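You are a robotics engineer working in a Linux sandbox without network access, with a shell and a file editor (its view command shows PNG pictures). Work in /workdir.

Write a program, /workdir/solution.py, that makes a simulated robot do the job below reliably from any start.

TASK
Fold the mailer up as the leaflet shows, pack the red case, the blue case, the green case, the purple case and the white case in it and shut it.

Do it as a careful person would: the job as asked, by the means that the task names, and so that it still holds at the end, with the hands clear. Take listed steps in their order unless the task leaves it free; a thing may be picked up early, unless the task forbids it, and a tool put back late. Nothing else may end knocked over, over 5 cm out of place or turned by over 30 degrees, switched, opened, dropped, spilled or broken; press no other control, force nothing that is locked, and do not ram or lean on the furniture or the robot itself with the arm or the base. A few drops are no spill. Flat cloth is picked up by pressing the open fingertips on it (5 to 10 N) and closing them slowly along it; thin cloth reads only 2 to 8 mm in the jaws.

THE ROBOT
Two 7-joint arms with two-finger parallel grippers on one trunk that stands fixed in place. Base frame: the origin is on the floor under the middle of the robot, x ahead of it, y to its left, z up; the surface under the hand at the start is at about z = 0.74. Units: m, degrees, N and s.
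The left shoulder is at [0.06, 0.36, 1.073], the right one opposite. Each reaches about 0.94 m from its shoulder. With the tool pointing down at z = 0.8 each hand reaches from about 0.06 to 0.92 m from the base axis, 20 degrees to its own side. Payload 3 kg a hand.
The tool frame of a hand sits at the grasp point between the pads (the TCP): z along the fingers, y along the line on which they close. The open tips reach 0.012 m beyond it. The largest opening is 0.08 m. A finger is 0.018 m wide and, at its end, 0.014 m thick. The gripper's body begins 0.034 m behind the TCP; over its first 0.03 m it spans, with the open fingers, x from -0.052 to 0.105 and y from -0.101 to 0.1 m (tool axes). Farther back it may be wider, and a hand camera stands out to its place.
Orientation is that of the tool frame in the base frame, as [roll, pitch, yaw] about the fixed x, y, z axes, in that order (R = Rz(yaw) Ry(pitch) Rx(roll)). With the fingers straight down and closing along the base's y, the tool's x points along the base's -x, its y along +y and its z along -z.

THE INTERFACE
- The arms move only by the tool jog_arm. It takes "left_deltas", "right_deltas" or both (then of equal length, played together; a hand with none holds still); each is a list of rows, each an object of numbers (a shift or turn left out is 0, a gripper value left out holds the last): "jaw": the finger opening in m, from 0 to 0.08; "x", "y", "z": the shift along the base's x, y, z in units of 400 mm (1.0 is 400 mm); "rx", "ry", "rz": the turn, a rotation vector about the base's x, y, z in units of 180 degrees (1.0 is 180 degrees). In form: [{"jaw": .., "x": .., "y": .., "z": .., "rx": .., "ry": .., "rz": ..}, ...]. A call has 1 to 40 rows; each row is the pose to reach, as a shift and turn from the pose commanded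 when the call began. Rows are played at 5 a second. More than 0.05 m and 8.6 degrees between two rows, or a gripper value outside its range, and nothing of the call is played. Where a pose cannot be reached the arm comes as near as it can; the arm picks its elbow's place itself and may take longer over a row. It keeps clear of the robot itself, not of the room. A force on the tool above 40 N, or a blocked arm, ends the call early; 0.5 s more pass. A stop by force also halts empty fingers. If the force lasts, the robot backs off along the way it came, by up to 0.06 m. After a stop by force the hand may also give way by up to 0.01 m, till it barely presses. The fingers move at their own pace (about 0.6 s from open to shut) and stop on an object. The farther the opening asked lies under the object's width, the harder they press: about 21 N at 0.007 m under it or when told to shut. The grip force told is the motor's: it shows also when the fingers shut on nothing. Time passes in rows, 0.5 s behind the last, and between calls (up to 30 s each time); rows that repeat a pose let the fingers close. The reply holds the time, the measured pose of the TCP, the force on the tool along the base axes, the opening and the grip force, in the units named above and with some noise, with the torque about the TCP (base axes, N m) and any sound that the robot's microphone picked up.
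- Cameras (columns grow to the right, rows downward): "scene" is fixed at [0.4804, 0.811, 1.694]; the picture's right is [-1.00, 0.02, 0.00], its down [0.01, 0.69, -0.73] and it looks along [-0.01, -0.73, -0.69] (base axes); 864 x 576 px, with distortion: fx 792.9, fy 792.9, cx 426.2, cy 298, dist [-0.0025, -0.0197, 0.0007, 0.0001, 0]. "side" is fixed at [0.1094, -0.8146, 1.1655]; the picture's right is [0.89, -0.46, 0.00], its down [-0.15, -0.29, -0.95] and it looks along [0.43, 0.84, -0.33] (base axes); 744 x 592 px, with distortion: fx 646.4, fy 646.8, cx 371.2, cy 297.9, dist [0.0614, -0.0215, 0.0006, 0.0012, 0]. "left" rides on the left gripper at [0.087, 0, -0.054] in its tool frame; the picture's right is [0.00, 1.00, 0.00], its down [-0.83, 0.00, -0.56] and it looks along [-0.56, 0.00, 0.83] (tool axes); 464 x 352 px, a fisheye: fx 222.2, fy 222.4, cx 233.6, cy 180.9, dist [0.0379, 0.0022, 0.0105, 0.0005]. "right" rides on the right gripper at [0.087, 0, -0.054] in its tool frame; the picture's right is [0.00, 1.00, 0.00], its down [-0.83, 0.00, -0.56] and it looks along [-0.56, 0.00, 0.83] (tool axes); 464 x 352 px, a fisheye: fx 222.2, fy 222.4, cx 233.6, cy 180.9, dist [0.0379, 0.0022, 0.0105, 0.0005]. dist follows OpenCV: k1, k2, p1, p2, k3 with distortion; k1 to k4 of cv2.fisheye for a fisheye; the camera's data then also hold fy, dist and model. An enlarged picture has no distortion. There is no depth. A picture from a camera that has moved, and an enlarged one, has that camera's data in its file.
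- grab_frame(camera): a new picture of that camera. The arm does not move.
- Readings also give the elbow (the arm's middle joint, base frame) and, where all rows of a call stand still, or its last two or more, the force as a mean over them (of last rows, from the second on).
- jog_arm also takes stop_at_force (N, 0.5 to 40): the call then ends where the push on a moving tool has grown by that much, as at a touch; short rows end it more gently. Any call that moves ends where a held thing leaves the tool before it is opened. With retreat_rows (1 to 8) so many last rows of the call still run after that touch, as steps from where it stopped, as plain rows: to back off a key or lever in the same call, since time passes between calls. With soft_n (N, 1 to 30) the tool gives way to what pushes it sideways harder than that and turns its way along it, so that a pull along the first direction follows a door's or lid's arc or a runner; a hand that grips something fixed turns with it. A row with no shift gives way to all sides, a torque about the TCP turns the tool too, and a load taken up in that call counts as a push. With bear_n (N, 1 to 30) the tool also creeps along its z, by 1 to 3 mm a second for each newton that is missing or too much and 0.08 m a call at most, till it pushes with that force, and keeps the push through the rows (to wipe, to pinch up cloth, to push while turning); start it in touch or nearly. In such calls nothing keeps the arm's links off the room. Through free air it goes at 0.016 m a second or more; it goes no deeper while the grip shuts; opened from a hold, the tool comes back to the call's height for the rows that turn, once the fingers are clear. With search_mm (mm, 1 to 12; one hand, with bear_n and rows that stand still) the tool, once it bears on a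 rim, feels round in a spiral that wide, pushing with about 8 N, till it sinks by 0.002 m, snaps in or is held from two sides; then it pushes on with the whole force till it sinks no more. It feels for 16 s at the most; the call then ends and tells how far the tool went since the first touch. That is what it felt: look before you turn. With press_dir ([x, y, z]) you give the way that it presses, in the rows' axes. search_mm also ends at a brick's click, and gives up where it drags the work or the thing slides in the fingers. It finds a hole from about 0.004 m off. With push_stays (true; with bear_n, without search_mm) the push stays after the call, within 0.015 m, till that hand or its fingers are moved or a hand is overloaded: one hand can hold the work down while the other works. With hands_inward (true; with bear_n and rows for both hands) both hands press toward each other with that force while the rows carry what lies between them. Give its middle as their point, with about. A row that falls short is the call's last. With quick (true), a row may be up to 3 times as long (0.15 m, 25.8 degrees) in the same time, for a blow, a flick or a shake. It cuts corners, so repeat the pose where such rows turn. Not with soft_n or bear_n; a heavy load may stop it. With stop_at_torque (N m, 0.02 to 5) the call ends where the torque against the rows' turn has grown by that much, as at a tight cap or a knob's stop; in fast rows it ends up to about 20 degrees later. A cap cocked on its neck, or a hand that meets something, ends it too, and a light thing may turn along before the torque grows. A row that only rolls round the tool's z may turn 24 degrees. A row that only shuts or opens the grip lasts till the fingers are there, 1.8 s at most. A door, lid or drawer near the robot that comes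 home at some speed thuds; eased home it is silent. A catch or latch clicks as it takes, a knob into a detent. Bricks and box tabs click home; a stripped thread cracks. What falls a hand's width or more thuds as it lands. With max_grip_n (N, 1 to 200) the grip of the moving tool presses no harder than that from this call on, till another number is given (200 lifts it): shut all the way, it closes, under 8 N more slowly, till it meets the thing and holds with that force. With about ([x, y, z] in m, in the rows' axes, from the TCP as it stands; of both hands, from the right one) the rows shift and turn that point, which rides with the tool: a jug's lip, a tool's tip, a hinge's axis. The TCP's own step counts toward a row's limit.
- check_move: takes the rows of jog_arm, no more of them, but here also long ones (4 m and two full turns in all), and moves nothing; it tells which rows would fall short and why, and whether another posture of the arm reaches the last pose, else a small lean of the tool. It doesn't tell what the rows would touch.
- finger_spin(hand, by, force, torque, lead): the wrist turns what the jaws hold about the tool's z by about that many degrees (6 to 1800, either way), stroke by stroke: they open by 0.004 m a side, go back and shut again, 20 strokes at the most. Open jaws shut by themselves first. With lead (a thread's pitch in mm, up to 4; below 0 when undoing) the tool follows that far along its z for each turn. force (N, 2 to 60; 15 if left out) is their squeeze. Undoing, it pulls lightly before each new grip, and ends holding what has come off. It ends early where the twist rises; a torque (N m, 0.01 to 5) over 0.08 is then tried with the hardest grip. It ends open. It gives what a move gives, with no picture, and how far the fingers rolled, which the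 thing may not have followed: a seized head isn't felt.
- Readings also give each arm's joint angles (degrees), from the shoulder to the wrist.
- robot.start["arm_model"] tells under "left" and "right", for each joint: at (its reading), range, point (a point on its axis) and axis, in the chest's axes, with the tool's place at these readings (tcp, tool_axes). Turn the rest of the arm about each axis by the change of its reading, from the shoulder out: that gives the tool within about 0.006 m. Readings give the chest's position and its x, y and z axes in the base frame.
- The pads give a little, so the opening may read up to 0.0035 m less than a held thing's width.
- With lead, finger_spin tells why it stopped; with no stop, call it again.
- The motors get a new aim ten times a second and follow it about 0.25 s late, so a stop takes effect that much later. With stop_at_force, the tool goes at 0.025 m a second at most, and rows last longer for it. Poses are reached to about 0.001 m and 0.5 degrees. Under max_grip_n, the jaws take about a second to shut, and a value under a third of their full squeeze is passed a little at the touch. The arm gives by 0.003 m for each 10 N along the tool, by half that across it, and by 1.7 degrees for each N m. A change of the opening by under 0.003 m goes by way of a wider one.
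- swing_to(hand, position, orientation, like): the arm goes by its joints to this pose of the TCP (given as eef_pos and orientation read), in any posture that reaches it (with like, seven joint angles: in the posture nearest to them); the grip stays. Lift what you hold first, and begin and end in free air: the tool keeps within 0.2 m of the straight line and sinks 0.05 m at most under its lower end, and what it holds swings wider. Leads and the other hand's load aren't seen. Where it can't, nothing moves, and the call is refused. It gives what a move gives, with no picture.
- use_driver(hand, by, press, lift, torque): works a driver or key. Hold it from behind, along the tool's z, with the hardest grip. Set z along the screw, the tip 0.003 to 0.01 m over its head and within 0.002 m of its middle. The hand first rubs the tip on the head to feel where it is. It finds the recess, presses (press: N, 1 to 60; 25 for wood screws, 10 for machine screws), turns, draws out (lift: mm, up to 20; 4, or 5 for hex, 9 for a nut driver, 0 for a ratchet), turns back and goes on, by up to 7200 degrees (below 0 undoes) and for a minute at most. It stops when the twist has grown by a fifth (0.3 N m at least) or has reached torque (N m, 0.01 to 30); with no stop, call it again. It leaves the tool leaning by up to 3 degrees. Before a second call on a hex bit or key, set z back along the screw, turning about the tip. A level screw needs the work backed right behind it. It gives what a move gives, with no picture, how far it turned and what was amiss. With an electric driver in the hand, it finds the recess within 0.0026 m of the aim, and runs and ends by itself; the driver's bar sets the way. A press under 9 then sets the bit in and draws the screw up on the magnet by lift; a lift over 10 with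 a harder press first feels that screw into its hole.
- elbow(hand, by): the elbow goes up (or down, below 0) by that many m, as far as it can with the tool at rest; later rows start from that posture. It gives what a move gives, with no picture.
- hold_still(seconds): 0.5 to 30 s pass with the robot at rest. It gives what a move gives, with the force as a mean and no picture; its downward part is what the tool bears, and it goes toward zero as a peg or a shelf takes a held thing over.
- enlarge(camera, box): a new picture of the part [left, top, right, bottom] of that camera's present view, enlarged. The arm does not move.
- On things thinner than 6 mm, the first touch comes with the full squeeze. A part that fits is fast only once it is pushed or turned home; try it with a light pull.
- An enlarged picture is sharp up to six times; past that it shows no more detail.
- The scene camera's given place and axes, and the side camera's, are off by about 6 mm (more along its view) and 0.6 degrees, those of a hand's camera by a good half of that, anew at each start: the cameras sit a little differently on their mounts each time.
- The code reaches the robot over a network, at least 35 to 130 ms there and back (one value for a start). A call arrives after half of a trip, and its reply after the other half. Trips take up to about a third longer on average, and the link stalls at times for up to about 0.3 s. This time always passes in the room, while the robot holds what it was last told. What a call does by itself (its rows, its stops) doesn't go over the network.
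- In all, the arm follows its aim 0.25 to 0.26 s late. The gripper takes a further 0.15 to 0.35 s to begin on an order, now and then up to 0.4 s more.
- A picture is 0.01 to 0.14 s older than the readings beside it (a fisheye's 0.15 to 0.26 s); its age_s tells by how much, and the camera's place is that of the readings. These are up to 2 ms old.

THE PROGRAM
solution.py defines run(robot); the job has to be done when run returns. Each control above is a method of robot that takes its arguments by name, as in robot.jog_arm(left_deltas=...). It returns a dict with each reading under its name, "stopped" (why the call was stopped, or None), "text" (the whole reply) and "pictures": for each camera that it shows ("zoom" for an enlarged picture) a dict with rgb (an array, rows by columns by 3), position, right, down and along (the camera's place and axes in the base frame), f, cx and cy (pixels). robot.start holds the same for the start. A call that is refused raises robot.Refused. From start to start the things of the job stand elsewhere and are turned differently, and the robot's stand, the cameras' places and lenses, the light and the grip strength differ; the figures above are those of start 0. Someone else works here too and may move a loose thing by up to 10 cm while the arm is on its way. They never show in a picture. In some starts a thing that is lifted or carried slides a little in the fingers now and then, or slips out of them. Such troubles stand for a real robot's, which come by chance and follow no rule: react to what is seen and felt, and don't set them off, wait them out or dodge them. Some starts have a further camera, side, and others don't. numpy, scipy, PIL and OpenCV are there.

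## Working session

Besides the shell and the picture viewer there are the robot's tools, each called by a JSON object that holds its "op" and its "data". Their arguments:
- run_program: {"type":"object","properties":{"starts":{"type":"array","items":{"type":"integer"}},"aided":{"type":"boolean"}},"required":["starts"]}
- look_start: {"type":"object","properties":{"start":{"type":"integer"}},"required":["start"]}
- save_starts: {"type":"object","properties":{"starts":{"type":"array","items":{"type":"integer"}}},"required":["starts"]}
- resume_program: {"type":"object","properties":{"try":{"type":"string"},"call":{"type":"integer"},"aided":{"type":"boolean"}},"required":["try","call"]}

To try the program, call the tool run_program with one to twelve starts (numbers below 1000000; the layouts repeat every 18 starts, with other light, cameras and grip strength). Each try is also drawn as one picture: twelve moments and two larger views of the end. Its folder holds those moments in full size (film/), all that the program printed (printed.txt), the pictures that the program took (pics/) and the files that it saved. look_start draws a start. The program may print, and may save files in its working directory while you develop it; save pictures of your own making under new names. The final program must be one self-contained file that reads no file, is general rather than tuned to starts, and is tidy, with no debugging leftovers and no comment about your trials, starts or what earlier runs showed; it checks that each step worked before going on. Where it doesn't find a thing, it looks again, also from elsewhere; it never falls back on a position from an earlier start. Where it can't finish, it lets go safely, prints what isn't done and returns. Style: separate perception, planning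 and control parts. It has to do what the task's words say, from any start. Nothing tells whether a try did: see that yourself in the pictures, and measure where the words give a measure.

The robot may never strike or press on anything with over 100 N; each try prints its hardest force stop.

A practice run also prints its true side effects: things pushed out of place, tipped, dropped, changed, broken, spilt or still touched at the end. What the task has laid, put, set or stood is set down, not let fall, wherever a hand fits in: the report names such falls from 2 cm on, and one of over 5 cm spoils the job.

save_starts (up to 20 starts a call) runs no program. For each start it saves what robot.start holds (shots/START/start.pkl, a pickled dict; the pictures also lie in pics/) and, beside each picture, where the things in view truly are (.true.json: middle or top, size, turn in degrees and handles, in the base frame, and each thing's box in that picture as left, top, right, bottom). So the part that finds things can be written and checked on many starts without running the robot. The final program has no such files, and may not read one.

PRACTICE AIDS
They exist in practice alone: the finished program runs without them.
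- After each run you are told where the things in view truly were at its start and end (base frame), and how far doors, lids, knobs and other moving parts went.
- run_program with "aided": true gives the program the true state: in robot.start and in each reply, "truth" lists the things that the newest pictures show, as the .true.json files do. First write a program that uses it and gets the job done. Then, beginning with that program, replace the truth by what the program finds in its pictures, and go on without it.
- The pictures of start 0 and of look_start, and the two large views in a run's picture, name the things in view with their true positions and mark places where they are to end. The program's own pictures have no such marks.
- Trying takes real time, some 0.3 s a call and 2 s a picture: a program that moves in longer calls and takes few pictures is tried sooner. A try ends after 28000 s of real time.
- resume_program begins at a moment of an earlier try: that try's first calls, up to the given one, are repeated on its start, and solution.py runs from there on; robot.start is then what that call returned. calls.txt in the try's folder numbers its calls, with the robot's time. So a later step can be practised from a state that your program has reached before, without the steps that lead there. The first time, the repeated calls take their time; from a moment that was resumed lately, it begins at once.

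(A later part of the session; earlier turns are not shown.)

```bash
cd /workdir && cat src/e_job.py
```

```text
# ======================================================================================================================
# The job
# ======================================================================================================================

class Unfinished(Exception):
    """The job cannot be taken further."""


class Job:
    def __init__(self, robot):
        self.arms = Arms(robot)
        self.mailer = self.table = self.station = None
        self.cases, self.packed = {}, {}

    def stages(self):
        return [('finding the mailer and the cases', self.survey),
                ('folding up the sides', self.fold_sides),
                ('bringing the mailer to the edge of the table', self.go_to_station),
                ('folding in the ears', self.fold_ears),
                ('folding and latching the front wall', self.fold_front),
                ('folding the wings', self.fold_wings),
                ('folding the flap and the back wall', self.fold_back),
                ('packing the cases', self.pack),
                ('shutting the lid', self.shut)]

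    # ---- Looking ----

    def views(self, middle, spread, height, inward=False, lean=0.0):
        """Pictures from both hands, held on either side of a place."""
        with suppress(Hitch):
            self.arms.travel({hand: Pose(vec(middle[0], middle[1] + side * spread, height), tool(90 * side if inward else 180, lean), 80)
                              for hand, side in (('left', 1), ('right', -1))})
        return [self.arms.view(hand) for hand in SHOULDER]

    def wide_views(self, x=580):
        return self.views((x, 0), 150, 330, lean=-12)

    def near_views(self):
        return self.views(placed(PIVOT, self.mailer.pose), 130, TRAVEL_HEIGHT, inward=True)

    def low_views(self):
        return self.views(placed(PIVOT, self.mailer.pose) - (60, 0), 130, 150)

    def survey(self):
        for x in 580, 480, 680:
            views = self.wide_views(x)
            fit = fit_mailer(views, search_mailer(views, Mailer(vec(600, 0, 0)), range(-180, 180, 6)))
            self.mailer = fit.mailer
            if fit.matched > 0.3:
                views += self.low_views() + self.near_views()
                fit = fit_mailer(views, self.mailer, calibrate=True)
                self.mailer, self.arms.mounts = fit.mailer, fit.mounts
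                self.cases = find_cases(views, CASES, vec(620, 0), vec(300, 420))
                self.table = map_table(views, self.mailer, self.cases.values())
                if fit.matched > 0.75 and self.table:
                    break
        else:
            raise Unfinished('the mailer or the edge of the table was not found')
        for name in CASES:
            if name not in self.cases:
                self.search_case(name)
        self.station = choose_station(self.table, self.mailer)

    def look(self, *unsure):
        """Measures where the mailer and the loose cases are now, and the folds that have just been worked on."""
        views = []
        for vantage in self.near_views, self.low_views, self.wide_views:
            views += vantage()
            fit = refit_mailer(views, self.mailer, unsure)
            if fit.matched > 0.6:
                self.mailer = fit.mailer
                for name, case in self.cases.items():
                    self.cases.update(find_cases(views, [name], case.pose[:2], 110))
                return
        raise Unfinished('the mailer could not be made out')

    def search_case(self, name):
        """Looks all over the table for a case that is not where it was thought to be."""
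        middle = placed(PIVOT, self.mailer.pose)
        for vantage in [self.near_views, self.wide_views] + [partial(self.views, (x, middle[1]), 210, 200) for x in (700, 560, 430)]:
            found = find_cases(vantage(), [name], vec(620, 0), vec(300, 420))
            if found:
                self.cases.update(found)
                return
        raise Unfinished(f'the {name} case was not found')

    # ---- Trying ----

    def hands(self, side=None):
        """The hand on a side of the mailer and the other one, in a frame in which that side is +x."""
        side = side or lead_side(self.station)
        return [Hand(self.arms, hand_at(self.mailer.pose, s), Frame(self.mailer.pose, side)) for s in (side, -side)]

    def make_way(self, hand, poses):
        if goals := self.arms.way_for(hand, poses):
            self.arms.move({other: [self.arms.aims[other].at_height(200), goal] for other, goal in goals.items()})

    def let_go(self):
        """Opens fingers that hold card."""
        for name in SHOULDER:
            hand = Hand(self.arms, name)
            if self.arms.readings[f'{name}_grasp_force'] > 5 and hand.opening > 0.8:
                with suppress(Hitch):
                    hand.grip(hand.opening + 18)

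    def attempt(self, action, expected, done, tries=4):
        """Repeats an action, which should leave the folds as expected, till a look shows that it is done."""
        for _ in range(tries):
            if done():
                return
            self.make_room()
            try:
                action()
            except Hitch as hitch:
                print(f'Looking again: {hitch}')
            self.let_go()
            self.mailer = self.mailer.moved(folds=expected)
            self.look(*expected)
        if not done():
            raise Unfinished(f'it did not work in {tries} tries')

    def fold(self, name):
        return self.mailer.folds.get(name, 0)

    # ---- Folding ----

    def fold_sides(self):
        for side in 1, -1:
            name = f'side{side:+}'

            def action():
                lead, helper = self.hands(side)
                helper.pin_card(-66, 0, 28)
                fold_panel(lead, 96.5, 0, 37.5, self.fold(name), 150, 12)

            self.attempt(action, {name: 86, f'front ear{side:+}': -11, f'back ear{side:+}': -11}, lambda: self.fold(name) > 76, 6)

    def fold_ears(self):
        for side in 1, -1:
            ears = {f'front ear{side:+}': -1, f'back ear{side:+}': 1}

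            def action():
                lead, helper = self.hands(side)
                helper.pin_card(-68, 0, 20)
                for name, end in ears.items():
                    if self.fold(name) < 65:
                        fold_ear(lead, self.fold(f'side{side:+}'), end)

            self.attempt(action, dict.fromkeys(ears, 87), lambda: min(map(self.fold, ears)) >= 65)

    def at_station(self):
        off = self.mailer.pose - self.station
        return abs(self.table.depth(self.mailer.pose[:2]) - 85) < 9 and np.hypot(*off[:2]) < 25 and abs(wrap(off[2])) < 5

    def go_to_station(self):
        def action():
            slide = plan_slide(self.mailer.pose, self.station)
            self.make_way(slide.hand, [Frame(pose).to_table(slide.grip) for pose in [self.mailer.pose, *slide.poses[::-4][::-1]]])
            slide_mailer(self.arms, self.mailer, slide)
            self.mailer = self.mailer.moved(self.station)

        self.attempt(action, {}, self.at_station)

    def fold_front(self):
        def action():
            lead, helper = self.hands()
            helper.pin_card(-66, 85, 28, 80)
            raise_front(lead, *map(self.fold, ('front wall', 'wall top', 'inner wall')))
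            press_inner_wall(lead)
            squeeze_front(lead)
            helper.go(helper.aim.at_height(70), Pose(vec(-170, 60, TRAVEL_HEIGHT), tool(180)))
            latch_front(lead)

        self.attempt(action, {'front wall': 90, 'wall top': 82, 'inner wall': 97}, lambda: self.fold('front wall') > 80, 2)

    def fold_wings(self):
        for side in 1, -1:
            name = f'wing{side:+}'

            def action():
                lead, helper = self.hands(side)
                helper.pin_card(-68, 155, 28)
                fold_panel(lead, 91.8, 155, 30, self.fold(name), 158, 10)

            self.attempt(action, {name: 95}, lambda: self.fold(name) > 80, 6)

    def fold_back(self):
        def flap():
            lead, helper = self.hands()
            hold_front_wall(helper, 4.5)
            crease_flap(lead)
            tip_mailer(helper, 0)

        def back_wall():
            lead, helper = self.hands()
            hold_front_wall(helper, 4.5)
            raise_back_wall(lead, helper)

        self.attempt(flap, {'flap': 65}, lambda: self.fold('flap') > 45)
        self.attempt(back_wall, {'back wall': 24}, lambda: self.fold('back wall') > 14)

    def shut(self):
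        def action():
            lead, helper = self.hands()
            lower_lid(lead, helper, self.fold('back wall'))
            tuck_flap(lead)

        self.attempt(action, {'back wall': 90, 'lid': 90}, lambda: self.fold('lid') > 84, 1)

    # ---- Moving cases ----

    def reserved(self):
        """Distance of each cell of the table from the room that the folding still needs."""
        if self.at_station():
            polygons = [placed(STATION_ROOM, self.mailer.pose)]
        else:
            narrow = self.mailer.moved(folds={'side+1': 90, 'side-1': 90})
            polygons = [placed(STATION_ROOM, self.station)] + plan_slide(self.mailer.pose, self.station).swept(narrow)
        if min(self.fold('side+1'), self.fold('side-1')) <= 76:
            polygons += [placed(SIDES_ROOM, self.mailer.pose)]
        if self.fold('front wall') < 20:
            polygons += [placed(EARS_ROOM, pose) for pose in (self.mailer.pose, self.station)]
        return clearance(self.table.grid, self.table.grid.mask(polygons))

    def obstacles(self, name):
        return Obstacles(self.table, self.mailer, [case for case in self.cases.values() if case.name != name])

    def make_room(self):
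        """Moves loose cases out of the way of the folding."""
        for _ in range(12):
            reserved = self.reserved()
            in_the_way = [name for name, case in self.cases.items() if self.table.grid.value(reserved, case.outline()).min() < 4]
            if not in_the_way:
                return
            name = min(in_the_way, key=lambda name: choose_grasp(self.cases[name], self.obstacles(name))[1])
            try:
                self.park(name, reserved)
            except Hitch as hitch:
                print(f'Looking again: {hitch}')
                self.look()
        raise Unfinished('the cases could not be moved out of the way')

    def approach(self, name):
        """Brings a hand over a case, as its own camera then sees it. Returns the grasp."""
        for _ in range(6):
            case = self.cases[name]
            grasp = choose_grasp(case, self.obstacles(name))[0]
            self.arms.travel({grasp.hand: grasp.pose(case.pose, 80, 52)})
            seen = find_cases([self.arms.view(grasp.hand)], [name], case.pose[:2], 110).get(name)
            if not seen:
                self.search_case(name)
                continue
            self.cases[name] = seen
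            turn = wrap(seen.pose[2] - grasp.azimuth, 90)
            if np.linalg.norm(seen.pose[:2] - case.pose[:2]) < 10 and abs(turn) < 10:
                return replace(grasp, azimuth=grasp.azimuth + turn)
        raise Hitch(f'the {name} case was not where it had been seen')

    def park(self, name, reserved):
        grasp = self.approach(name)
        case = self.cases[name]
        parking = choose_parking(self.table, case, grasp.hand, self.obstacles(name), reserved)
        if parking is None:
            raise Unfinished(f'there is no room to put the {name} case aside')
        place, azimuth = parking[0], grasp.azimuth if grasp.lean else parking[1]
        goal = replace(grasp, azimuth=azimuth).pose(place, GRIP_HEIGHT)
        self.make_way(grasp.hand, [goal])
        move_case(Hand(self.arms, grasp.hand), grasp.pose(case.pose, GRIP_HEIGHT), [], goal)
        self.cases[name] = Case(name, vec(*place, azimuth))

    def pack(self):
        for name in CASES:
            for _ in range(5):
                try:
                    self.pack_case(name)
                    break
                except Hitch as hitch:
                    print(f'Looking again: {hitch}')
                    self.look()
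            else:
                raise Unfinished(f'the {name} case could not be packed')
        self.look()

    def pack_case(self, name):
        if choose_grasp(self.cases[name], self.obstacles(name))[0].lean > 2:
            self.park(name, self.reserved())
        grasp = self.approach(name)
        case = self.cases[name]
        free = [slot for slot in SLOTS if all(np.linalg.norm(placed(slot, self.mailer.pose) - packed.pose[:2]) > 25
                                              for packed in self.packed.values())]
        slot = min(free, key=lambda slot: (not slot[0], np.linalg.norm(placed(slot, self.mailer.pose) - case.pose[:2])))
        azimuth = self.mailer.pose[2] - 90 if slot[0] else self.mailer.pose[2] + 180 * (grasp.hand != hand_at(self.mailer.pose, 1))
        goal = Pose(vec(*placed(slot, self.mailer.pose), GRIP_HEIGHT + CARD), tool(azimuth))
        way = [grasp.pose(point, CARRY_HEIGHT) for point in way_round_lid(self.mailer, case.pose)]
        self.make_way(grasp.hand, [*way, goal])
        move_case(Hand(self.arms, grasp.hand), grasp.pose(case.pose, GRIP_HEIGHT), way, goal)
        self.packed[name] = replace(self.cases.pop(name), pose=vec(*goal.at[:2], azimuth))


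def run(robot):
    job = Job(robot)
    stages = job.stages()
    for number, (_, stage) in enumerate(stages):
        try:
            stage()
        except (Unfinished, Hitch) as trouble:
            job.let_go()
            print(f'Stopped, since {trouble}. Not done: ' + '; '.join(name for name, _ in stages[number:]) + '.')
            return
    print('The mailer is folded, packed and shut.')
```

```bash
cd /workdir && cat src/b_see.py
```

```text
# ======================================================================================================================
# Perception
# ======================================================================================================================

def sample(image, pixels, border=0.0):
    """Values of an image at the given (column, row) places."""
    pixels = np.asarray(pixels, np.float32)
    grid = pixels.reshape(-1, pixels.shape[-2], 2)
    values = cv2.remap(image, grid, None, cv2.INTER_LINEAR, borderMode=cv2.BORDER_CONSTANT, borderValue=(border,) * 3)
    return values.reshape(pixels.shape[:-1] + image.shape[2:])


class View:
    """One picture of a hand camera, with the camera's place in the table frame."""

    def __init__(self, hand, picture, opening, mount, grey=None):
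        self.hand, self.picture, self.mount = hand, picture, mount
        self.place = np.array(picture['position']) * 1000 - TABLE_Z * UP
        self.axes = np.array([picture[key] for key in ('right', 'down', 'along')]).T
        self.rgb = picture['rgb'].astype(np.float32)
        self.clear = self._clear_of_hand(opening)
        self.balance(self._commonest_grey() if grey is None else grey)

    def balance(self, grey):
        """Takes the camera's colour cast out; `grey` is the table's colour."""
        self.grey = grey
        self.colour = self.rgb / grey.astype(np.float32)
        red, green, blue = np.moveaxis(self.colour, -1, 0)
        self.light = (red + green + blue) / 3
        self.brown = (red - blue) / (self.light + 20)
        self.shade = np.log(cv2.GaussianBlur(self.light, (0, 0), 0.7) + 10)
        self.card = (self.brown > 0.2) & (green > blue) & (green > 0.6 * red) & (red > green)

    def _commonest_grey(self):
        rgb = cv2.blur(self.rgb, (3, 3))[self.clear]
        tint = np.log(rgb[:, [0, 2]] + 1) - np.log(rgb[:, [1]] + 1)
        pale = (rgb.min(1) > 60) & (rgb.max(1) < 250) & (abs(tint[:, 0] - tint[:, 1]) < 0.25) & (abs(tint).max(1) < 0.2)
        red, blue = np.exp(np.median(tint[pale], 0)) if pale.any() else (1, 1)
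        return vec(red, 1, blue)

    def _pixels(self, local):
        """Fisheye projection of points in the camera's axes."""
        picture = self.picture
        radius = np.hypot(local[..., 0], local[..., 1]) + 1e-9
        angle = np.arctan2(radius, local[..., 2])
        scale = angle * np.polyval([*picture['dist'][::-1], 1], np.minimum(angle, 1.5) ** 2) / radius
        return local[..., :2] * scale[..., None] * (picture['f'], picture['fy']) + (picture['cx'], picture['cy'])

    def project(self, points, mount=None):
        """Pixels of points in the table frame. The mount is the camera's shift and turn from its given place."""
        mount = self.mount if mount is None else mount
        turn = Rotation.from_rotvec(mount[3:], degrees=True).as_matrix()
        return self._pixels(((points - self.place) @ self.axes - mount[:3]) @ turn)

    def _clear_of_hand(self, opening):
        """Pixels that show the room rather than the lens's rim, the fingers or the gripper's body."""
        rows, columns = np.indices(self.rgb.shape[:2])
        right, down = (columns - self.picture['cx']) / self.picture['f'], (rows - self.picture['cy']) / self.picture['f']
        clear = ((np.hypot(right, down) < 1.02) & (down < 0.66 - 0.24 * right ** 2)).astype(np.uint8)
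        to_camera = np.array([(0, 1, 0), (-0.827, 0, -0.563), (-0.563, 0, 0.827)]).T
        share = np.linspace(0, 1, 12)[:, None, None, None]
        for s in (1, -1):
            for section in [(-2, 14), (17, 14), (-2, -10), (19, -10)], [(-2, -8), (20, -4), (0, -36), (42, -36)]:
                corners = np.array([(x, s * (opening / 2 + y), z) for x in (-12, 12) for y, z in section])
                points = (corners[:, None] * share + corners[None] * (1 - share)).reshape(-1, 3)
                pixels = self._pixels((points - (87, 0, -54)) @ to_camera)
                cv2.fillConvexPoly(clear, cv2.convexHull(pixels.astype(np.int32)), 0)
        return ndimage.binary_erosion(clear, iterations=3)

    def shows(self, pixels):
        return sample(self.clear.astype(np.float32), pixels) > 0.99

    def silhouette(self, mailer, zoom=2):
        """Mask of the mailer as this camera would see it, `zoom` times finer than the picture."""
        mask = np.zeros(np.multiply(self.clear.shape, zoom), np.uint8)
        share = np.linspace(0, 1, 8, endpoint=False)[None, :, None]
        for lower, upper in mailer.faces().values():
            rings = [(face[:, None] * (1 - share) + np.roll(face, -1, 0)[:, None] * share).reshape(-1, 3) for face in (lower, upper)]
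            lower, upper = np.round(((self.project(np.array(rings)) + 0.5) * zoom - 0.5) * 8).astype(np.int32)
            strips = np.stack([lower, np.roll(lower, -1, 0), np.roll(upper, -1, 0), upper], 1)
            for polygons in [lower], [upper], strips[::2], strips[1::2]:
                cv2.fillPoly(mask, list(polygons), 1, shift=3)
        return mask


class Grid:
    """A top view of a part of the table: rows go along x, columns along y."""

    def __init__(self, low, high, cell):
        self.low, self.cell = np.array(low, float), cell
        self.shape = tuple(np.ceil((np.array(high) - self.low) / cell).astype(int))
        self.points = np.moveaxis(np.mgrid[:self.shape[0], :self.shape[1]], 0, -1) * cell + self.low

    def mask(self, polygons):
        mask = np.zeros(self.shape, np.uint8)
        for polygon in polygons:
            cv2.fillPoly(mask, [np.round((polygon[:, :2] - self.low)[:, ::-1] / self.cell * 8).astype(np.int32)], 1, shift=3)
        return mask.astype(bool)

    def value(self, image, points):
        return ndimage.map_coordinates(image, np.moveaxis((points - self.low) / self.cell, -1, 0), order=1, mode='nearest')


def search_mailer(views, guess, turns):
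    """Rough search of the whole table for the card's shape, trying the guess turned by each of `turns`."""
    grid = Grid((150, -600), (1100, 600), 4.0)
    seen = []
    for view in views:
        pixels = view.project(at_height(grid.points, CARD))
        seen.append((view, pixels, (sample(view.card.astype(np.float32), pixels) - 0.5) * view.shows(pixels)))
    best = -np.inf, guess
    for turn in turns:
        trial = guess.moved(guess.pose + (0, 0, turn))
        score = 0
        for view, pixels, evidence in seen:
            if trial.folds:
                shape = sample(view.silhouette(trial, 1), pixels).astype(np.float32)
            else:
                shape = grid.mask([faces[0] for faces in trial.faces().values()]).astype(np.float32)
            template = 2 * shape - cv2.dilate(shape, np.ones((13, 13)))
            score = score + np.fft.irfft2(np.fft.rfft2(evidence) * np.conj(np.fft.rfft2(template)), grid.shape)
        peak = np.unravel_index(np.argmax(score), grid.shape)
        if score[peak] > best[0]:
            shift = wrap(np.array(peak), np.array(grid.shape)) * grid.cell
            best = score[peak], trial.moved(trial.pose + (*shift, 0))
    return best[1]


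class Rims:
    """Points along the edges of both faces of all panels."""

    def __init__(self):
        self.parts = {}
        for name, panel in PANELS.items():
            points, directions = panel.rim()
            self.parts[name] = np.concatenate([[at_height(points + step * directions, z) for step in (0, 1)] for z in (0, CARD)], 1)
        self.owner = np.concatenate([[name] * part.shape[1] for name, part in self.parts.items()])

    def of(self, mailer):
        """The points in the table frame, and as many again 1 mm farther along their edges."""
        frames = mailer.frames()
        return np.concatenate([part @ frames[name][0].T + frames[name][1] for name, part in self.parts.items()], 1)


RIMS = Rims()


def match_edges(view, mailer, reach):
    """Pairs the points on the mailer's expected outline with the card's edge in the picture, up to `reach` pixels off.

    Returns the points' numbers, the outline's normals, the edge's pixels, and how many points should have shown."""
    pixels, ahead = view.project(RIMS.of(mailer))
    along = (ahead - pixels) / (np.linalg.norm(ahead - pixels, axis=1, keepdims=True) + 1e-9)
    normals = along[:, ::-1] * (1, -1)
    mask = view.silhouette(mailer)

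    def covered(offsets):
        return sample(mask, (pixels[:, None] + normals[:, None] * np.array(offsets)[:, None] + 0.5) * 2 - 0.5) > 0

    normals[covered([1.0])[:, 0]] *= -1
    inner, outer = covered([-0.8, -2.5]), covered([0.9, 2, 3.5, 5])
    offsets = np.arange(-reach - 2, reach + 2.1, 0.5)
    lines = pixels[:, None] + normals[:, None] * offsets[:, None]
    usable = np.flatnonzero(inner.all(1) & ~outer.any(1) & view.shows(lines[:, abs(offsets) < 4]).all(1))
    if not len(usable):
        return usable, normals[usable], pixels[usable], 0
    lines, normals = lines[usable], normals[usable]
    brown = sum(sample(view.brown, lines + along[usable, None] * k) for k in (-1, 0, 1)) / 3
    drop = -ndimage.gaussian_filter1d(brown, 1.5, axis=1, order=1)
    inside, outside = np.roll(brown, 4, 1), np.roll(brown, -4, 1)
    good = (inside > 0.2) & (inside < 0.95) & (abs(outside) < 0.2) & (abs(offsets) <= reach) & view.shows(lines)
    merit = np.where(good, drop * (1 - 0.5 * (offsets / reach) ** 2), 0)
    rows, peak = np.arange(len(usable)), np.clip(merit.argmax(1), 1, len(offsets) - 2)
    before, top, after = (drop[rows, peak + k] for k in (-1, 0, 1))
    fine = np.clip((after - before) / (2 * np.maximum(2 * top - before - after, 1e-6)), -1, 1)
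    edges = lines[rows, peak] + normals * fine[:, None] * 0.5
    found = merit[rows, peak] > 0.015
    return usable[found], normals[found], edges[found], len(usable)


@dataclass
class Fit:
    mailer: Mailer
    mounts: dict
    matched: float          # share of the expected outline that was found in its place
    spread: np.ndarray      # standard deviations of x, y and yaw


def fit_mailer(views, guess, loose=None, calibrate=False, reaches=(12, 8, 5, 3, 3)):
    """Fits the mailer's outline to the pictures. `loose` tells for each uncertain fold how far off it may be.

    With `calibrate`, the cameras' mounts are fitted too."""
    loose = loose or {}
    hands = sorted({view.hand for view in views}) if calibrate else []
    mounts = {view.hand: view.mount for view in views}
    prior = np.concatenate([guess.pose, [guess.folds.get(name, 0) for name in loose], np.zeros(6 * len(hands)), [-0.3]])
    leeway = np.concatenate([[30, 30, 15], list(loose.values()), *[[3.5, 3.5, 4, 0.35, 0.35, 0.35]] * len(hands), [0.1]])

    def unpack(x):
        fitted = x[3 + len(loose):-1].reshape(-1, 6)
        return guess.moved(x[:3], dict(zip(loose, x[3:]))), {**mounts, **dict(zip(hands, fitted))}

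    def misfit(x, matches):
        mailer, mount = unpack(x)
        points = RIMS.of(mailer)[0]
        return np.concatenate([((view.project(points[index], mount[view.hand]) - edges) * normals).sum(1) + x[-1]
                               for view, (index, normals, edges, _) in zip(views, matches)])

    x = prior.copy()
    for reach in reaches:
        mailer, mount = unpack(x)
        for view in views:
            view.mount = mount[view.hand]
        matches = [match_edges(view, mailer, reach) for view in views]
        errors = misfit(x, matches)
        slopes = np.stack([(misfit(x + 0.01 * step, matches) - errors) / 0.01 for step in np.eye(len(x))], 1)
        step = np.zeros(len(x))
        for width in np.geomspace(reach, reach / 4, 5):
            weights = 0.3 / (1 + ((errors + slopes @ step) / width) ** 2) ** 2
            normal = slopes.T * weights @ slopes + np.diag(leeway ** -2.0)
            step = -np.linalg.solve(normal, slopes.T * weights @ errors + (x - prior) / leeway ** 2)
        x = x + step
    expected = sum(match[3] for match in matches)
    errors = misfit(x, matches)
    return Fit(*unpack(x), (abs(errors) < 1.5).sum() / max(expected, 30), np.sqrt(np.diag(np.linalg.inv(normal))[:3]))


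def likeness(view, mailer):
    """How well the mailer's outline covers the card in a picture, and its raised rims lie on edges."""
    points = RIMS.of(mailer)
    pixels, ahead = view.project(points[:, points[0, :, 2] > 8]) if points[0, :, 2].max() > 8 else view.project(points[:, :1])
    normals = (ahead - pixels)[:, ::-1] * (1, -1) / (np.linalg.norm(ahead - pixels, axis=1, keepdims=True) + 1e-9)
    across = sample(view.shade, pixels[:, None] + normals[:, None] * np.arange(-2, 3)[:, None])
    contrast = np.minimum(abs(across[:, 2:] - across[:, :-2]).max(1), 0.3)
    return ((view.card - 0.5) * view.clear * view.silhouette(mailer, 1)).sum() + 8 * (contrast - 0.13) @ view.shows(pixels)


def best_fold(views, mailer, name):
    """The mailer with a fold, and those that go with it, as the pictures show them best; in doubt it stays as it is."""
    if name == 'front wall':
        trials = [{name: wall, 'wall top': top, 'inner wall': inner} for wall in range(0, 91, 10)
                  for top, inner in ((0, 0), (25, 0), (50, 0), (70, 0), (55, 45), (82, 97))]
    elif name == 'lid':
        trials = [{'back wall': wall, name: lid} for wall in range(10, 91, 10) for lid in range(0, 91, 10)]
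    elif name in ('wall top', 'inner wall'):
        trials = []
    else:
        trials = [{name: angle} for angle in range(-12, 121, 4)]

    def score(folds):
        change = sum(abs(angle - mailer.folds.get(name, 0)) for name, angle in folds.items())
        return sum(likeness(view, mailer.moved(folds=folds)) for view in views) - 0.5 * change

    return mailer.moved(folds=max([{}, *trials], key=score))


def refit_mailer(views, guess, unsure=()):
    """Fits a mailer that may have been shifted, and whose `unsure` folds may be at any angle."""
    loose = {**{name: 3 for name, angle in guess.folds.items() if angle}, **dict.fromkeys(unsure, 8)}
    fits = []
    for start in lambda: guess, lambda: search_mailer(views, guess, range(-30, 31, 6)):
        fit = fit_mailer(views, start(), loose)
        if unsure:
            mailer = guess.moved(fit.mailer.pose)
            for name in unsure:
                mailer = best_fold(views, mailer, name)
            fit = fit_mailer(views, mailer, loose, reaches=(6, 4, 3))
        fits.append(fit)
        if fit.matched > 0.75:
            break
    return max(fits, key=lambda fit: fit.matched)


@dataclass
class Case:
    name: str
    pose: np.ndarray        # x, y and the yaw of one of its sides
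    merit: float = 0.0

    def outline(self):
        half = CASE_WIDTH / 2
        return placed(rectangle(-half, half, -half, half), self.pose)


def has_tint(colour, name):
    """Pixels of the named case's hue."""
    red, green, blue = np.moveaxis(colour + 4, -1, 0)
    if name == 'red':
        return (red > 1.7 * green) & (red > 1.5 * blue) & (blue > 0.75 * green)
    if name == 'blue':
        return (blue > 1.4 * green) & (blue > 1.45 * red) & (green > 0.85 * red)
    if name == 'green':
        return (green > 1.4 * red) & (green > 1.15 * blue)
    if name == 'purple':
        return (blue > 1.35 * green) & (red > 1.18 * green) & (blue > red)
    return (np.ptp(colour, axis=-1) < 0.22 * green) & (green > 45)


class TopView:
    """A picture redrawn from above at the height of the cases' tops."""

    def __init__(self, view, grid, top):
        pixels = view.project(at_height(grid.points, top))
        self.grid, self.colour, self.shown = grid, sample(view.colour, pixels), view.shows(pixels)
        rays = at_height(grid.points, top) - view.place
        self.grain = (rays ** 2).sum(-1) / abs(rays[..., 2]) / view.picture['f']

    def ring_score(self, name):
        """How well each cell matches the gold ring in the middle of the named case's top."""
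        red, green, blue = np.moveaxis(self.colour, -1, 0)
        gold = np.ascontiguousarray({'white': red - blue, 'green': red}.get(name, green))
        half, span = round(11 / self.grid.cell), round(28 / self.grid.cell) | 1
        radius = np.hypot(*np.mgrid[-half:half + 1, -half:half + 1]) * self.grid.cell
        blur = 0.5 + 0.8 * min(self.grain[self.shown].mean(), 1.8) if self.shown.any() else 1
        template = np.exp(-0.5 * ((radius - 5.6) / blur) ** 2).astype(np.float32)
        match = np.pad(cv2.matchTemplate(gold, template, cv2.TM_CCOEFF_NORMED), half)
        tinted = cv2.blur((has_tint(self.colour, name) & self.shown).astype(np.float32), (span, span))
        return np.clip(match, 0, 1) * np.clip(2.5 * tinted - 0.4, 0, 1) * self.shown

    def square(self, centre):
        """The yaw of a case's top round a centre, and how clearly its sides show (0 to 1)."""
        yaws = np.arange(-45, 45)
        side = np.stack(np.meshgrid(np.arange(14, 22.1, 0.5), np.arange(-13, 14), indexing='ij'), -1)
        points = np.array([[placed(side, (*centre, yaw + quarter)) for quarter in (0, 90, 180, 270)] for yaw in yaws])
        profile = sample(np.log(self.colour + 10), (points - self.grid.low)[..., ::-1] / self.grid.cell).mean(3)
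        steps = np.linalg.norm(profile[:, :, 3:] - profile[:, :, :-3], axis=-1).max(2)
        strength = ndimage.gaussian_filter1d(np.sqrt(steps).sum(1), 2, mode='wrap')
        return yaws[strength.argmax()], min(1.0, 4 * (1 - strength.min() / (strength.max() + 1e-9)))


def measure_case(view, name, place, top):
    """The case near a place in one picture, and the picture's grain there in mm."""
    above = TopView(view, Grid(place - 36, place + 36, 0.5), top)
    score = above.ring_score(name) * (np.linalg.norm(above.grid.points - place, axis=-1) < 10)
    centre = above.grid.points[np.unravel_index(score.argmax(), score.shape)] if score.any() else place
    yaw, clearness = above.square(centre)
    return Case(name, vec(*centre, yaw), score.max() * clearness), above.grain.mean()


def find_cases(views, names, centre, reach, top=CASE_HEIGHT):
    """Those of the named cases that show within reach of a place."""
    grid = Grid(centre - reach - 20, centre + reach + 20, 1.25)
    tops = [TopView(view, grid, top) for view in views]
    found = {}
    for name in names:
        votes = sum(ndimage.maximum_filter(above.ring_score(name), 3) ** 4 for above in tops)
        votes = ndimage.gaussian_filter(votes, 1)
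        peaks = (votes == ndimage.maximum_filter(votes, 25)) & (votes > 0.03)
        best = 0.0
        for place in grid.points[peaks][np.argsort(-votes[peaks])[:3]]:
            sightings = [pair for pair in (measure_case(view, name, place, top) for view in views) if pair[0].merit > 0.58]
            trust = sum(case.merit ** 2 for case, _ in sightings)
            if trust > best:
                best, found[name] = trust, max(sightings, key=lambda pair: pair[0].merit ** 2 / pair[1])[0]
    return found


@dataclass
class Table:
    grid: Grid
    free: np.ndarray        # cells of bare table, or under the mailer or a case
    edge: np.ndarray        # a point of the near edge, and the bearing from there into the table

    def depth(self, points):
        """How far points lie behind the near edge."""
        return (points - self.edge[:2]) @ heading(self.edge[2])


def map_table(views, mailer, cases):
    """Finds the bare table as the smooth grey region round the mailer, and its near edge."""
    grid = Grid((200, -600), (1100, 600), 3.0)
    blank = grid.mask([faces[0] for faces in mailer.faces().values()])
    away = ndimage.distance_transform_edt(~blank) * grid.cell
    seeds = (away > 9) & (away < 40) & (grid.points[..., 0] > mailer.pose[0])
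    free = np.zeros(grid.shape, bool)
    for view in views:
        shade = np.log(cv2.GaussianBlur(view.colour, (0, 0), 0.8) + 10)
        slope = np.hypot(*np.gradient(shade.mean(2)))
        labels, count = ndimage.label(ndimage.binary_opening((slope < 0.035) & (np.ptp(shade, axis=2) < 0.17) & view.clear))
        pixels = view.project(at_height(grid.points, 0))
        regions = ndimage.map_coordinates(labels, np.moveaxis(pixels[..., ::-1], -1, 0), order=0)
        seeded = np.bincount(regions[seeds], minlength=count + 1) > 40
        free |= seeded[regions] & (regions > 0)

    columns = np.flatnonzero(free.sum(0) > 5)
    if not len(columns):
        return None
    nearest = grid.points[free[:, columns].argmax(0), columns]

    def support(angle):
        depths = nearest @ heading(angle)
        votes = (abs(depths[:, None] - depths) < 4).sum(1) - (depths < depths[:, None] - 15).sum(1)
        return votes.max(), -abs(angle), depths[votes.argmax()], angle

    votes, _, depth, angle = max(support(angle) for angle in np.arange(-12, 12.1, 0.5))
    if votes < 30:
        return None
    table = Table(grid, free, vec(*heading(angle) * (depth - 6), angle))
    loose = blank | grid.mask([case.outline() for case in cases])
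    free |= ndimage.distance_transform_edt(~loose) * grid.cell < 8
    table.free = ndimage.binary_closing(free, iterations=5) & (table.depth(grid.points) > 0)
    return table
```

```bash
cd /workdir && cat dev/debug.py && cat lg && cat dev/ed.py && cat dev/vw.py && cat show && ls runs | tail -30 && ls x
```

```text
# ---------------- development wrapper ----------------
import pickle, sys, base64, time, traceback
np.set_printoptions(precision=1, suppress=True, linewidth=220)
LOG=open('log.txt','w')
def log(*a): print(*a,file=LOG); LOG.flush()
TN={'front wall':'front wall','wall top':'wall top','inner wall':'inner wall','back wall':'back wall','lid':'lid','flap':'lid flap'}
for _s,_w in ((1,'right'),(-1,'left')):
    TN.update({f'side{_s:+}':_w+' side',f'front ear{_s:+}':_w+' front ear',f'back ear{_s:+}':_w+' back ear',f'wing{_s:+}':_w+' lid wing'})
def short(n): return ''.join(w[0] for w in n.replace('+1','').replace('-1','').split())+('+' if '+' in n else '-' if '-' in n else '')
class Spy:
    def __init__(s,robot,n=0):
        s.r=robot; s.Refused=robot.Refused; s.n=n; s.T={}; s.now={}; s.job=None; s.last={}; s.t=0
        s.start=robot.start
        if 'left_eef_pos' not in s.start: s.start=robot.hold_still(seconds=.5); s.n+=1
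        s.take(s.start)
    def take(s,r):
        s.now={t['name']:t for t in r.get('truth') or []}; s.T.update(s.now); s.t=r.get('time',s.t)
    def truth(s):
        m=s.T.get('mailer')
        if not m: return None
        return Mailer(vec(*np.array(m['centre'][:2])*1000,m['yaw']),{k:s.T['mailer '+v]['now'] for k,v in TN.items() if 'mailer '+v in s.T})
    def __getattr__(s,name):
        def call(**kw):
            r=getattr(s.r,name)(**kw); s.n+=1; s.take(r)
            if 'time' not in r: return r
            f=sys._getframe(1); names=[]; fr=None
            while f:
                c=f.f_code.co_name; o=f.f_locals.get('self')
                if isinstance(o,Hand) and fr is None: fr=o.frame
                if c not in ('move','go','run','attempt','call','<lambda>','action') and f.f_code.co_filename==Job.look.__code__.co_filename: names.append(c)
                f=f.f_back
            fr=fr or (Frame(s.job.mailer.pose) if s.job and s.job.mailer else Frame())
            o=f"{s.n} {s.t:.0f}s {'<'.join(names[:2])}"
            for h in SHOULDER:
                if h+'_deltas' in kw or np.linalg.norm(r[h+'_wrist_force'])>2.5:
                    p=fr.turn.T@(np.array(r[h+'_eef_pos'])*1000-TABLE_Z*UP-fr.origin); F=fr.turn.T@np.array(r.get(h+'_mean force',r[h+'_wrist_force']))
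                    o+=f" |{h[0]} {p[0]:.0f},{p[1]:.1f},{p[2]:.1f} F{F[0]:.0f},{F[1]:.0f},{F[2]:.0f} j{r[h+'_opening']*1000:.1f}" if h+'_deltas' in kw else f" |{h[0]} y{p[1]:.1f} F{np.linalg.norm(F):.0f}"
            m=s.truth()
            if m:
                ch={k:v for k,v in m.folds.items() if abs(v-s.last.get(k,0))>=2}; s.last.update(ch)
                o+=' | '+' '.join(f'{short(k)}={v:.0f}' for k,v in ch.items())
                if 'pose' not in s.last or np.abs(wrap(m.pose-s.last['pose'])).max()>1.5 or abs(s.T['mailer']['tilt']-s.last['tilt'])>1.5:
                    s.last['pose']=m.pose; s.last['tilt']=s.T['mailer']['tilt']; q=fr.turn.T@(vec(*m.pose[:2],0)-fr.origin); o+=f" M{q[0]:.1f},{q[1]:.1f},{m.pose[2]:.0f} t{s.last['tilt']}"
            extra=[l.replace('out of reach, approached as far as the arm can','OOR').replace('the force on the tool passed its limit','passed its').replace('(the readings are from after the stop); the commanded pose is now the measured one','')[:130] for l in r['text'].split('\n') if l.strip() and not l.startswith(('left_','right_','time:','chest','left joints','right joints','stops so far'))]
            extra=['touch' if 'as much as was asked' in l else l for l in extra]
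            log(o,*extra); return r
        return call
    def snap(s,name,cam='side',at=(0,0,30),size=300):
        try: c=s.r.grab_frame(camera=cam)['pictures'][cam]
        except s.Refused: cam='scene'; c=s.r.grab_frame(camera=cam)['pictures'][cam]
        m=s.truth() or s.job.mailer; d=vec(*placed(at[:2],m.pose),at[2]+TABLE_Z)/1000-c['position']; z=d@c['along']
        u=c['cx']+c['f']*(d@c['right'])/z; v=c['cy']+c['f']*(d@c['down'])/z
        H,W=c['rgb'].shape[:2]; w=c['f']*size/2000/z; hh=w*H/W; u=np.clip(u,w,W-w); v=np.clip(v,hh,H-hh)
        im=np.ascontiguousarray(s.r.enlarge(camera=cam,box=[int(u-w),int(v-hh),int(u+w),int(v+hh)])['pictures']['zoom']['rgb'][...,::-1]); s.n+=2
        cv2.putText(im,name,(5,22),0,0.7,(0,255,255),2); cv2.imwrite(f's_{s.n:03d}.png',im)
TRUE_FOLDS=False; SPY=None; VIEWS=[]
_view=Arms.view
def view(self,hand):
    v=_view(self,hand); VIEWS.append(dict(n=SPY.n,hand=hand,pic={k:x for k,x in v.picture.items()},opening=self.opening(hand),mount=v.mount,grey=v.grey,T=dict(SPY.T),guess=SPY.job.mailer and (SPY.job.mailer.pose,SPY.job.mailer.folds))); return v
Arms.view=view
_refit=refit_mailer
def refit_mailer(views,guess,unsure=()):
    t=time.process_time(); f=_refit(views,guess,unsure); m=SPY.truth(); o=f'  FIT {len(views)}v matched {f.matched:.2f} cpu {time.process_time()-t:.1f}'
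    if m: o+=f' err {wrap(f.mailer.pose-m.pose)} '+' '.join(f"{short(k)}={v:.0f}/{m.folds.get(k,-99):.0f}" for k,v in f.mailer.folds.items() if k in unsure or abs(v-m.folds.get(k,0))>6)
    else: o+=f' {f.mailer.pose} '+' '.join(f"{short(k)}={f.mailer.folds[k]:.0f}" for k in unsure)
    if m and TRUE_FOLDS: f.mailer.folds.update({k:max(0,m.folds[k]) for k in f.mailer.folds if k in m.folds}); f.matched=max(f.matched,.61)
    log(o); return f
_find=find_cases
def find_cases(views,names,centre,reach,*a,**k):
    F=_find(views,names,centre,reach,*a,**k); o=''
    for n in names:
        t=SPY.T.get(n+' case'); c=F.get(n)
        if c is None:
            if len(views)!=2: o+=f' {n}:none'
        elif t:
            e=np.linalg.norm(c.pose[:2]-np.array(t['centre'][:2])*1000); a_=wrap(c.pose[2]-t['yaw'],90)
            if e>3 or abs(a_)>4 or len(views)==1: o+=f' {n}:{c.pose[:2].round()} m{c.merit:.2f} e{e:.1f} a{a_:.0f}'
    if o: log('  CASES',o)
    return F
_print=print
def print(*a,**k):
    _print(*a,**k)
    if 'file' not in k: _print('  PRINT',*a,file=LOG)
def state(job):
    plain=lambda o:{k:v for k,v in vars(o).items()}
    t=job.table
    return dict(mailer=job.mailer and plain(job.mailer),cases={n:plain(c) for n,c in job.cases.items()},packed={n:plain(c) for n,c in job.packed.items()},
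        table=t and (np.packbits(t.free),t.edge),mounts=job.arms.mounts,greys=job.arms.greys,n=SPY.n,
        rest={k:v for k,v in vars(job).items() if k not in ('arms','mailer','cases','packed','table')})
def restore(job,S):
    job.mailer=Mailer(**S['mailer']); job.cases={n:Case(**c) for n,c in S['cases'].items()}; job.packed={n:Case(**c) for n,c in S['packed'].items()}
    g=Grid((200,-600),(1100,600),3.0); job.table=Table(g,np.unpackbits(S['table'][0])[:g.shape[0]*g.shape[1]].reshape(g.shape).astype(bool),S['table'][1])
    job.arms.mounts=S['mounts']; job.arms.greys=S['greys']; vars(job).update(S['rest'])
def run(robot):
    global SPY
    import zlib
    S=STATE and pickle.loads(zlib.decompress(base64.b64decode(STATE)))
    SPY=Spy(robot,S['n'] if S else 0); SPY.job=job=Job(SPY); states={}
    if S: restore(job,S)
    try:
        for k,(name,stage) in list(enumerate(job.stages()))[FIRST:LAST+1]:
            states[k]=state(job); log(f'#### {k} {name} (call {SPY.n}, {SPY.t:.0f} s)'); stage()
            if k==0: log('  mailer',job.mailer.pose,'edge',job.table.edge,'station',job.station,'lead',lead_side(job.station))
        states[LAST+1]=state(job); log('#### END',SPY.n,f'{SPY.t:.0f} s')
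    except (Unfinished,Hitch) as e:
        log('#### FAILED',e); print('FAILED',e); job.let_go()
    except Exception:
        log('#### CRASH',traceback.format_exc()); raise
    finally:
        pickle.dump(states,open('states.pkl','wb')); pickle.dump(VIEWS,open('views.pkl','wb'))
        m=SPY.truth()
        if m: log('  TRUE',' '.join(f'{short(k)}={v:.0f}' for k,v in m.folds.items()),'|',' '.join(f"{n[0]}{Frame(m.pose).from_table(Pose(np.array(SPY.T[n+' case']['centre'])*1000-740*UP,np.eye(3))).at.round()}" for n in CASES if n+' case' in SPY.T))
#!/bin/bash
# lg run [stage-regex] : log of stages; lg run : summary
for d in /workdir/runs/$1*; do echo "== $(basename $d)"
if [ -z "$2" ]; then grep -E '^#### (FAILED|END|CRASH)|PRINT|  mailer|TRUE|passed its|blocked|leant|out of reach|OOR|heard: .*thud|held thing|^ *File|Error' $d/log.txt | cut -c1-200
else awk -v p="^#### ($2) " '/^####/{on=($0~p)} on' $d/log.txt | grep -vE "${3:-travel|lift:}" | cut -c1-190; fi; done
B,C,D,J,A='src/b_see.py','src/c_plan.py','src/d_ctrl.py','src/e_job.py','src/a_geom.py'
def sub(f,a,b):
    s=open(f).read(); assert s.count(a)==1,(f,s.count(a),a); open(f,'w').write(s.replace(a,b))
def between(f,a,b,new):
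    """replace from a up to (not including) b"""
    s=open(f).read(); assert s.count(a)==1,(f,s.count(a),a); i=s.index(a); j=s.index(b,i+1) if b else len(s); open(f,'w').write(s[:i]+new+s[j:])
from load import *
def views(run):
    d=glob.glob('/workdir/runs/'+run+'*')[0]; return pickle.load(open(d+'/views.pkl','rb'))
def mk(e): return View(e['hand'],e['pic'],e['opening'],e['mount'],e['grey'])
TN={'front wall':'front wall','wall top':'wall top','inner wall':'inner wall','back wall':'back wall','lid':'lid','flap':'lid flap'}
for _s,_w in ((1,'right'),(-1,'left')):
    TN.update({f'side{_s:+}':_w+' side',f'front ear{_s:+}':_w+' front ear',f'back ear{_s:+}':_w+' back ear',f'wing{_s:+}':_w+' lid wing'})
def true(e):
    T=e['T']; m=T['mailer']; return Mailer(vec(*np.array(m['centre'][:2])*1000,m['yaw']),{k:T['mailer '+v]['now'] for k,v in TN.items() if 'mailer '+v in T})
if __name__=='__main__':
    V=views(sys.argv[1]); ns=[int(x) for x in sys.argv[2:]]
    if not ns: print([(e['n'],e['hand'][0]) for e in V])
    else: mont([e['pic']['rgb'] for e in V if e['n'] in ns],2 if len(ns)<5 else 3,'../v/m.png',1.5 if len(ns)<3 else 1.2 if len(ns)<5 else 1)
#!/usr/bin/env python3
import sys,glob,os,cv2,numpy as np
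d=sorted(glob.glob('/workdir/runs/*'),key=lambda x:int(os.path.basename(x).split('_')[0]))[-1] if len(sys.argv)<2 or sys.argv[1]=='-' else glob.glob('/workdir/runs/'+sys.argv[1]+'*')[0]
print(d)
for f in glob.glob(d+'/**/log.txt',recursive=True): print(open(f).read())
fs=sorted(glob.glob(d+'/**/s_*.png',recursive=True))
if fs:
    cols=2 if len(fs)<=4 else 3 if len(fs)<=9 else 4
    w={2:700,3:520,4:420}[cols];h=w*3//4-20
    ims=[cv2.resize(cv2.imread(f),(w,h),interpolation=cv2.INTER_AREA) for f in fs]
    while len(ims)%cols: ims.append(np.zeros_like(ims[0]))
    cv2.imwrite('/workdir/v/m.png',np.vstack([np.hstack(ims[i:i+cols]) for i in range(0,len(ims),cols)]))
047_start4
048_start4
049_start4
050_start4
051_start4
052_start4
053_start0
053_start13
053_start15
053_start2
053_start3
053_start7
054_start4
055_start0
055_start3
055_start4
055_start7
056_start13
056_start3
056_start4
057_start4
058_start0
058_start13
058_start3
058_start4
059_start0
059_start13
059_start3
059_start4
060_start4
f1.py
near.py
```

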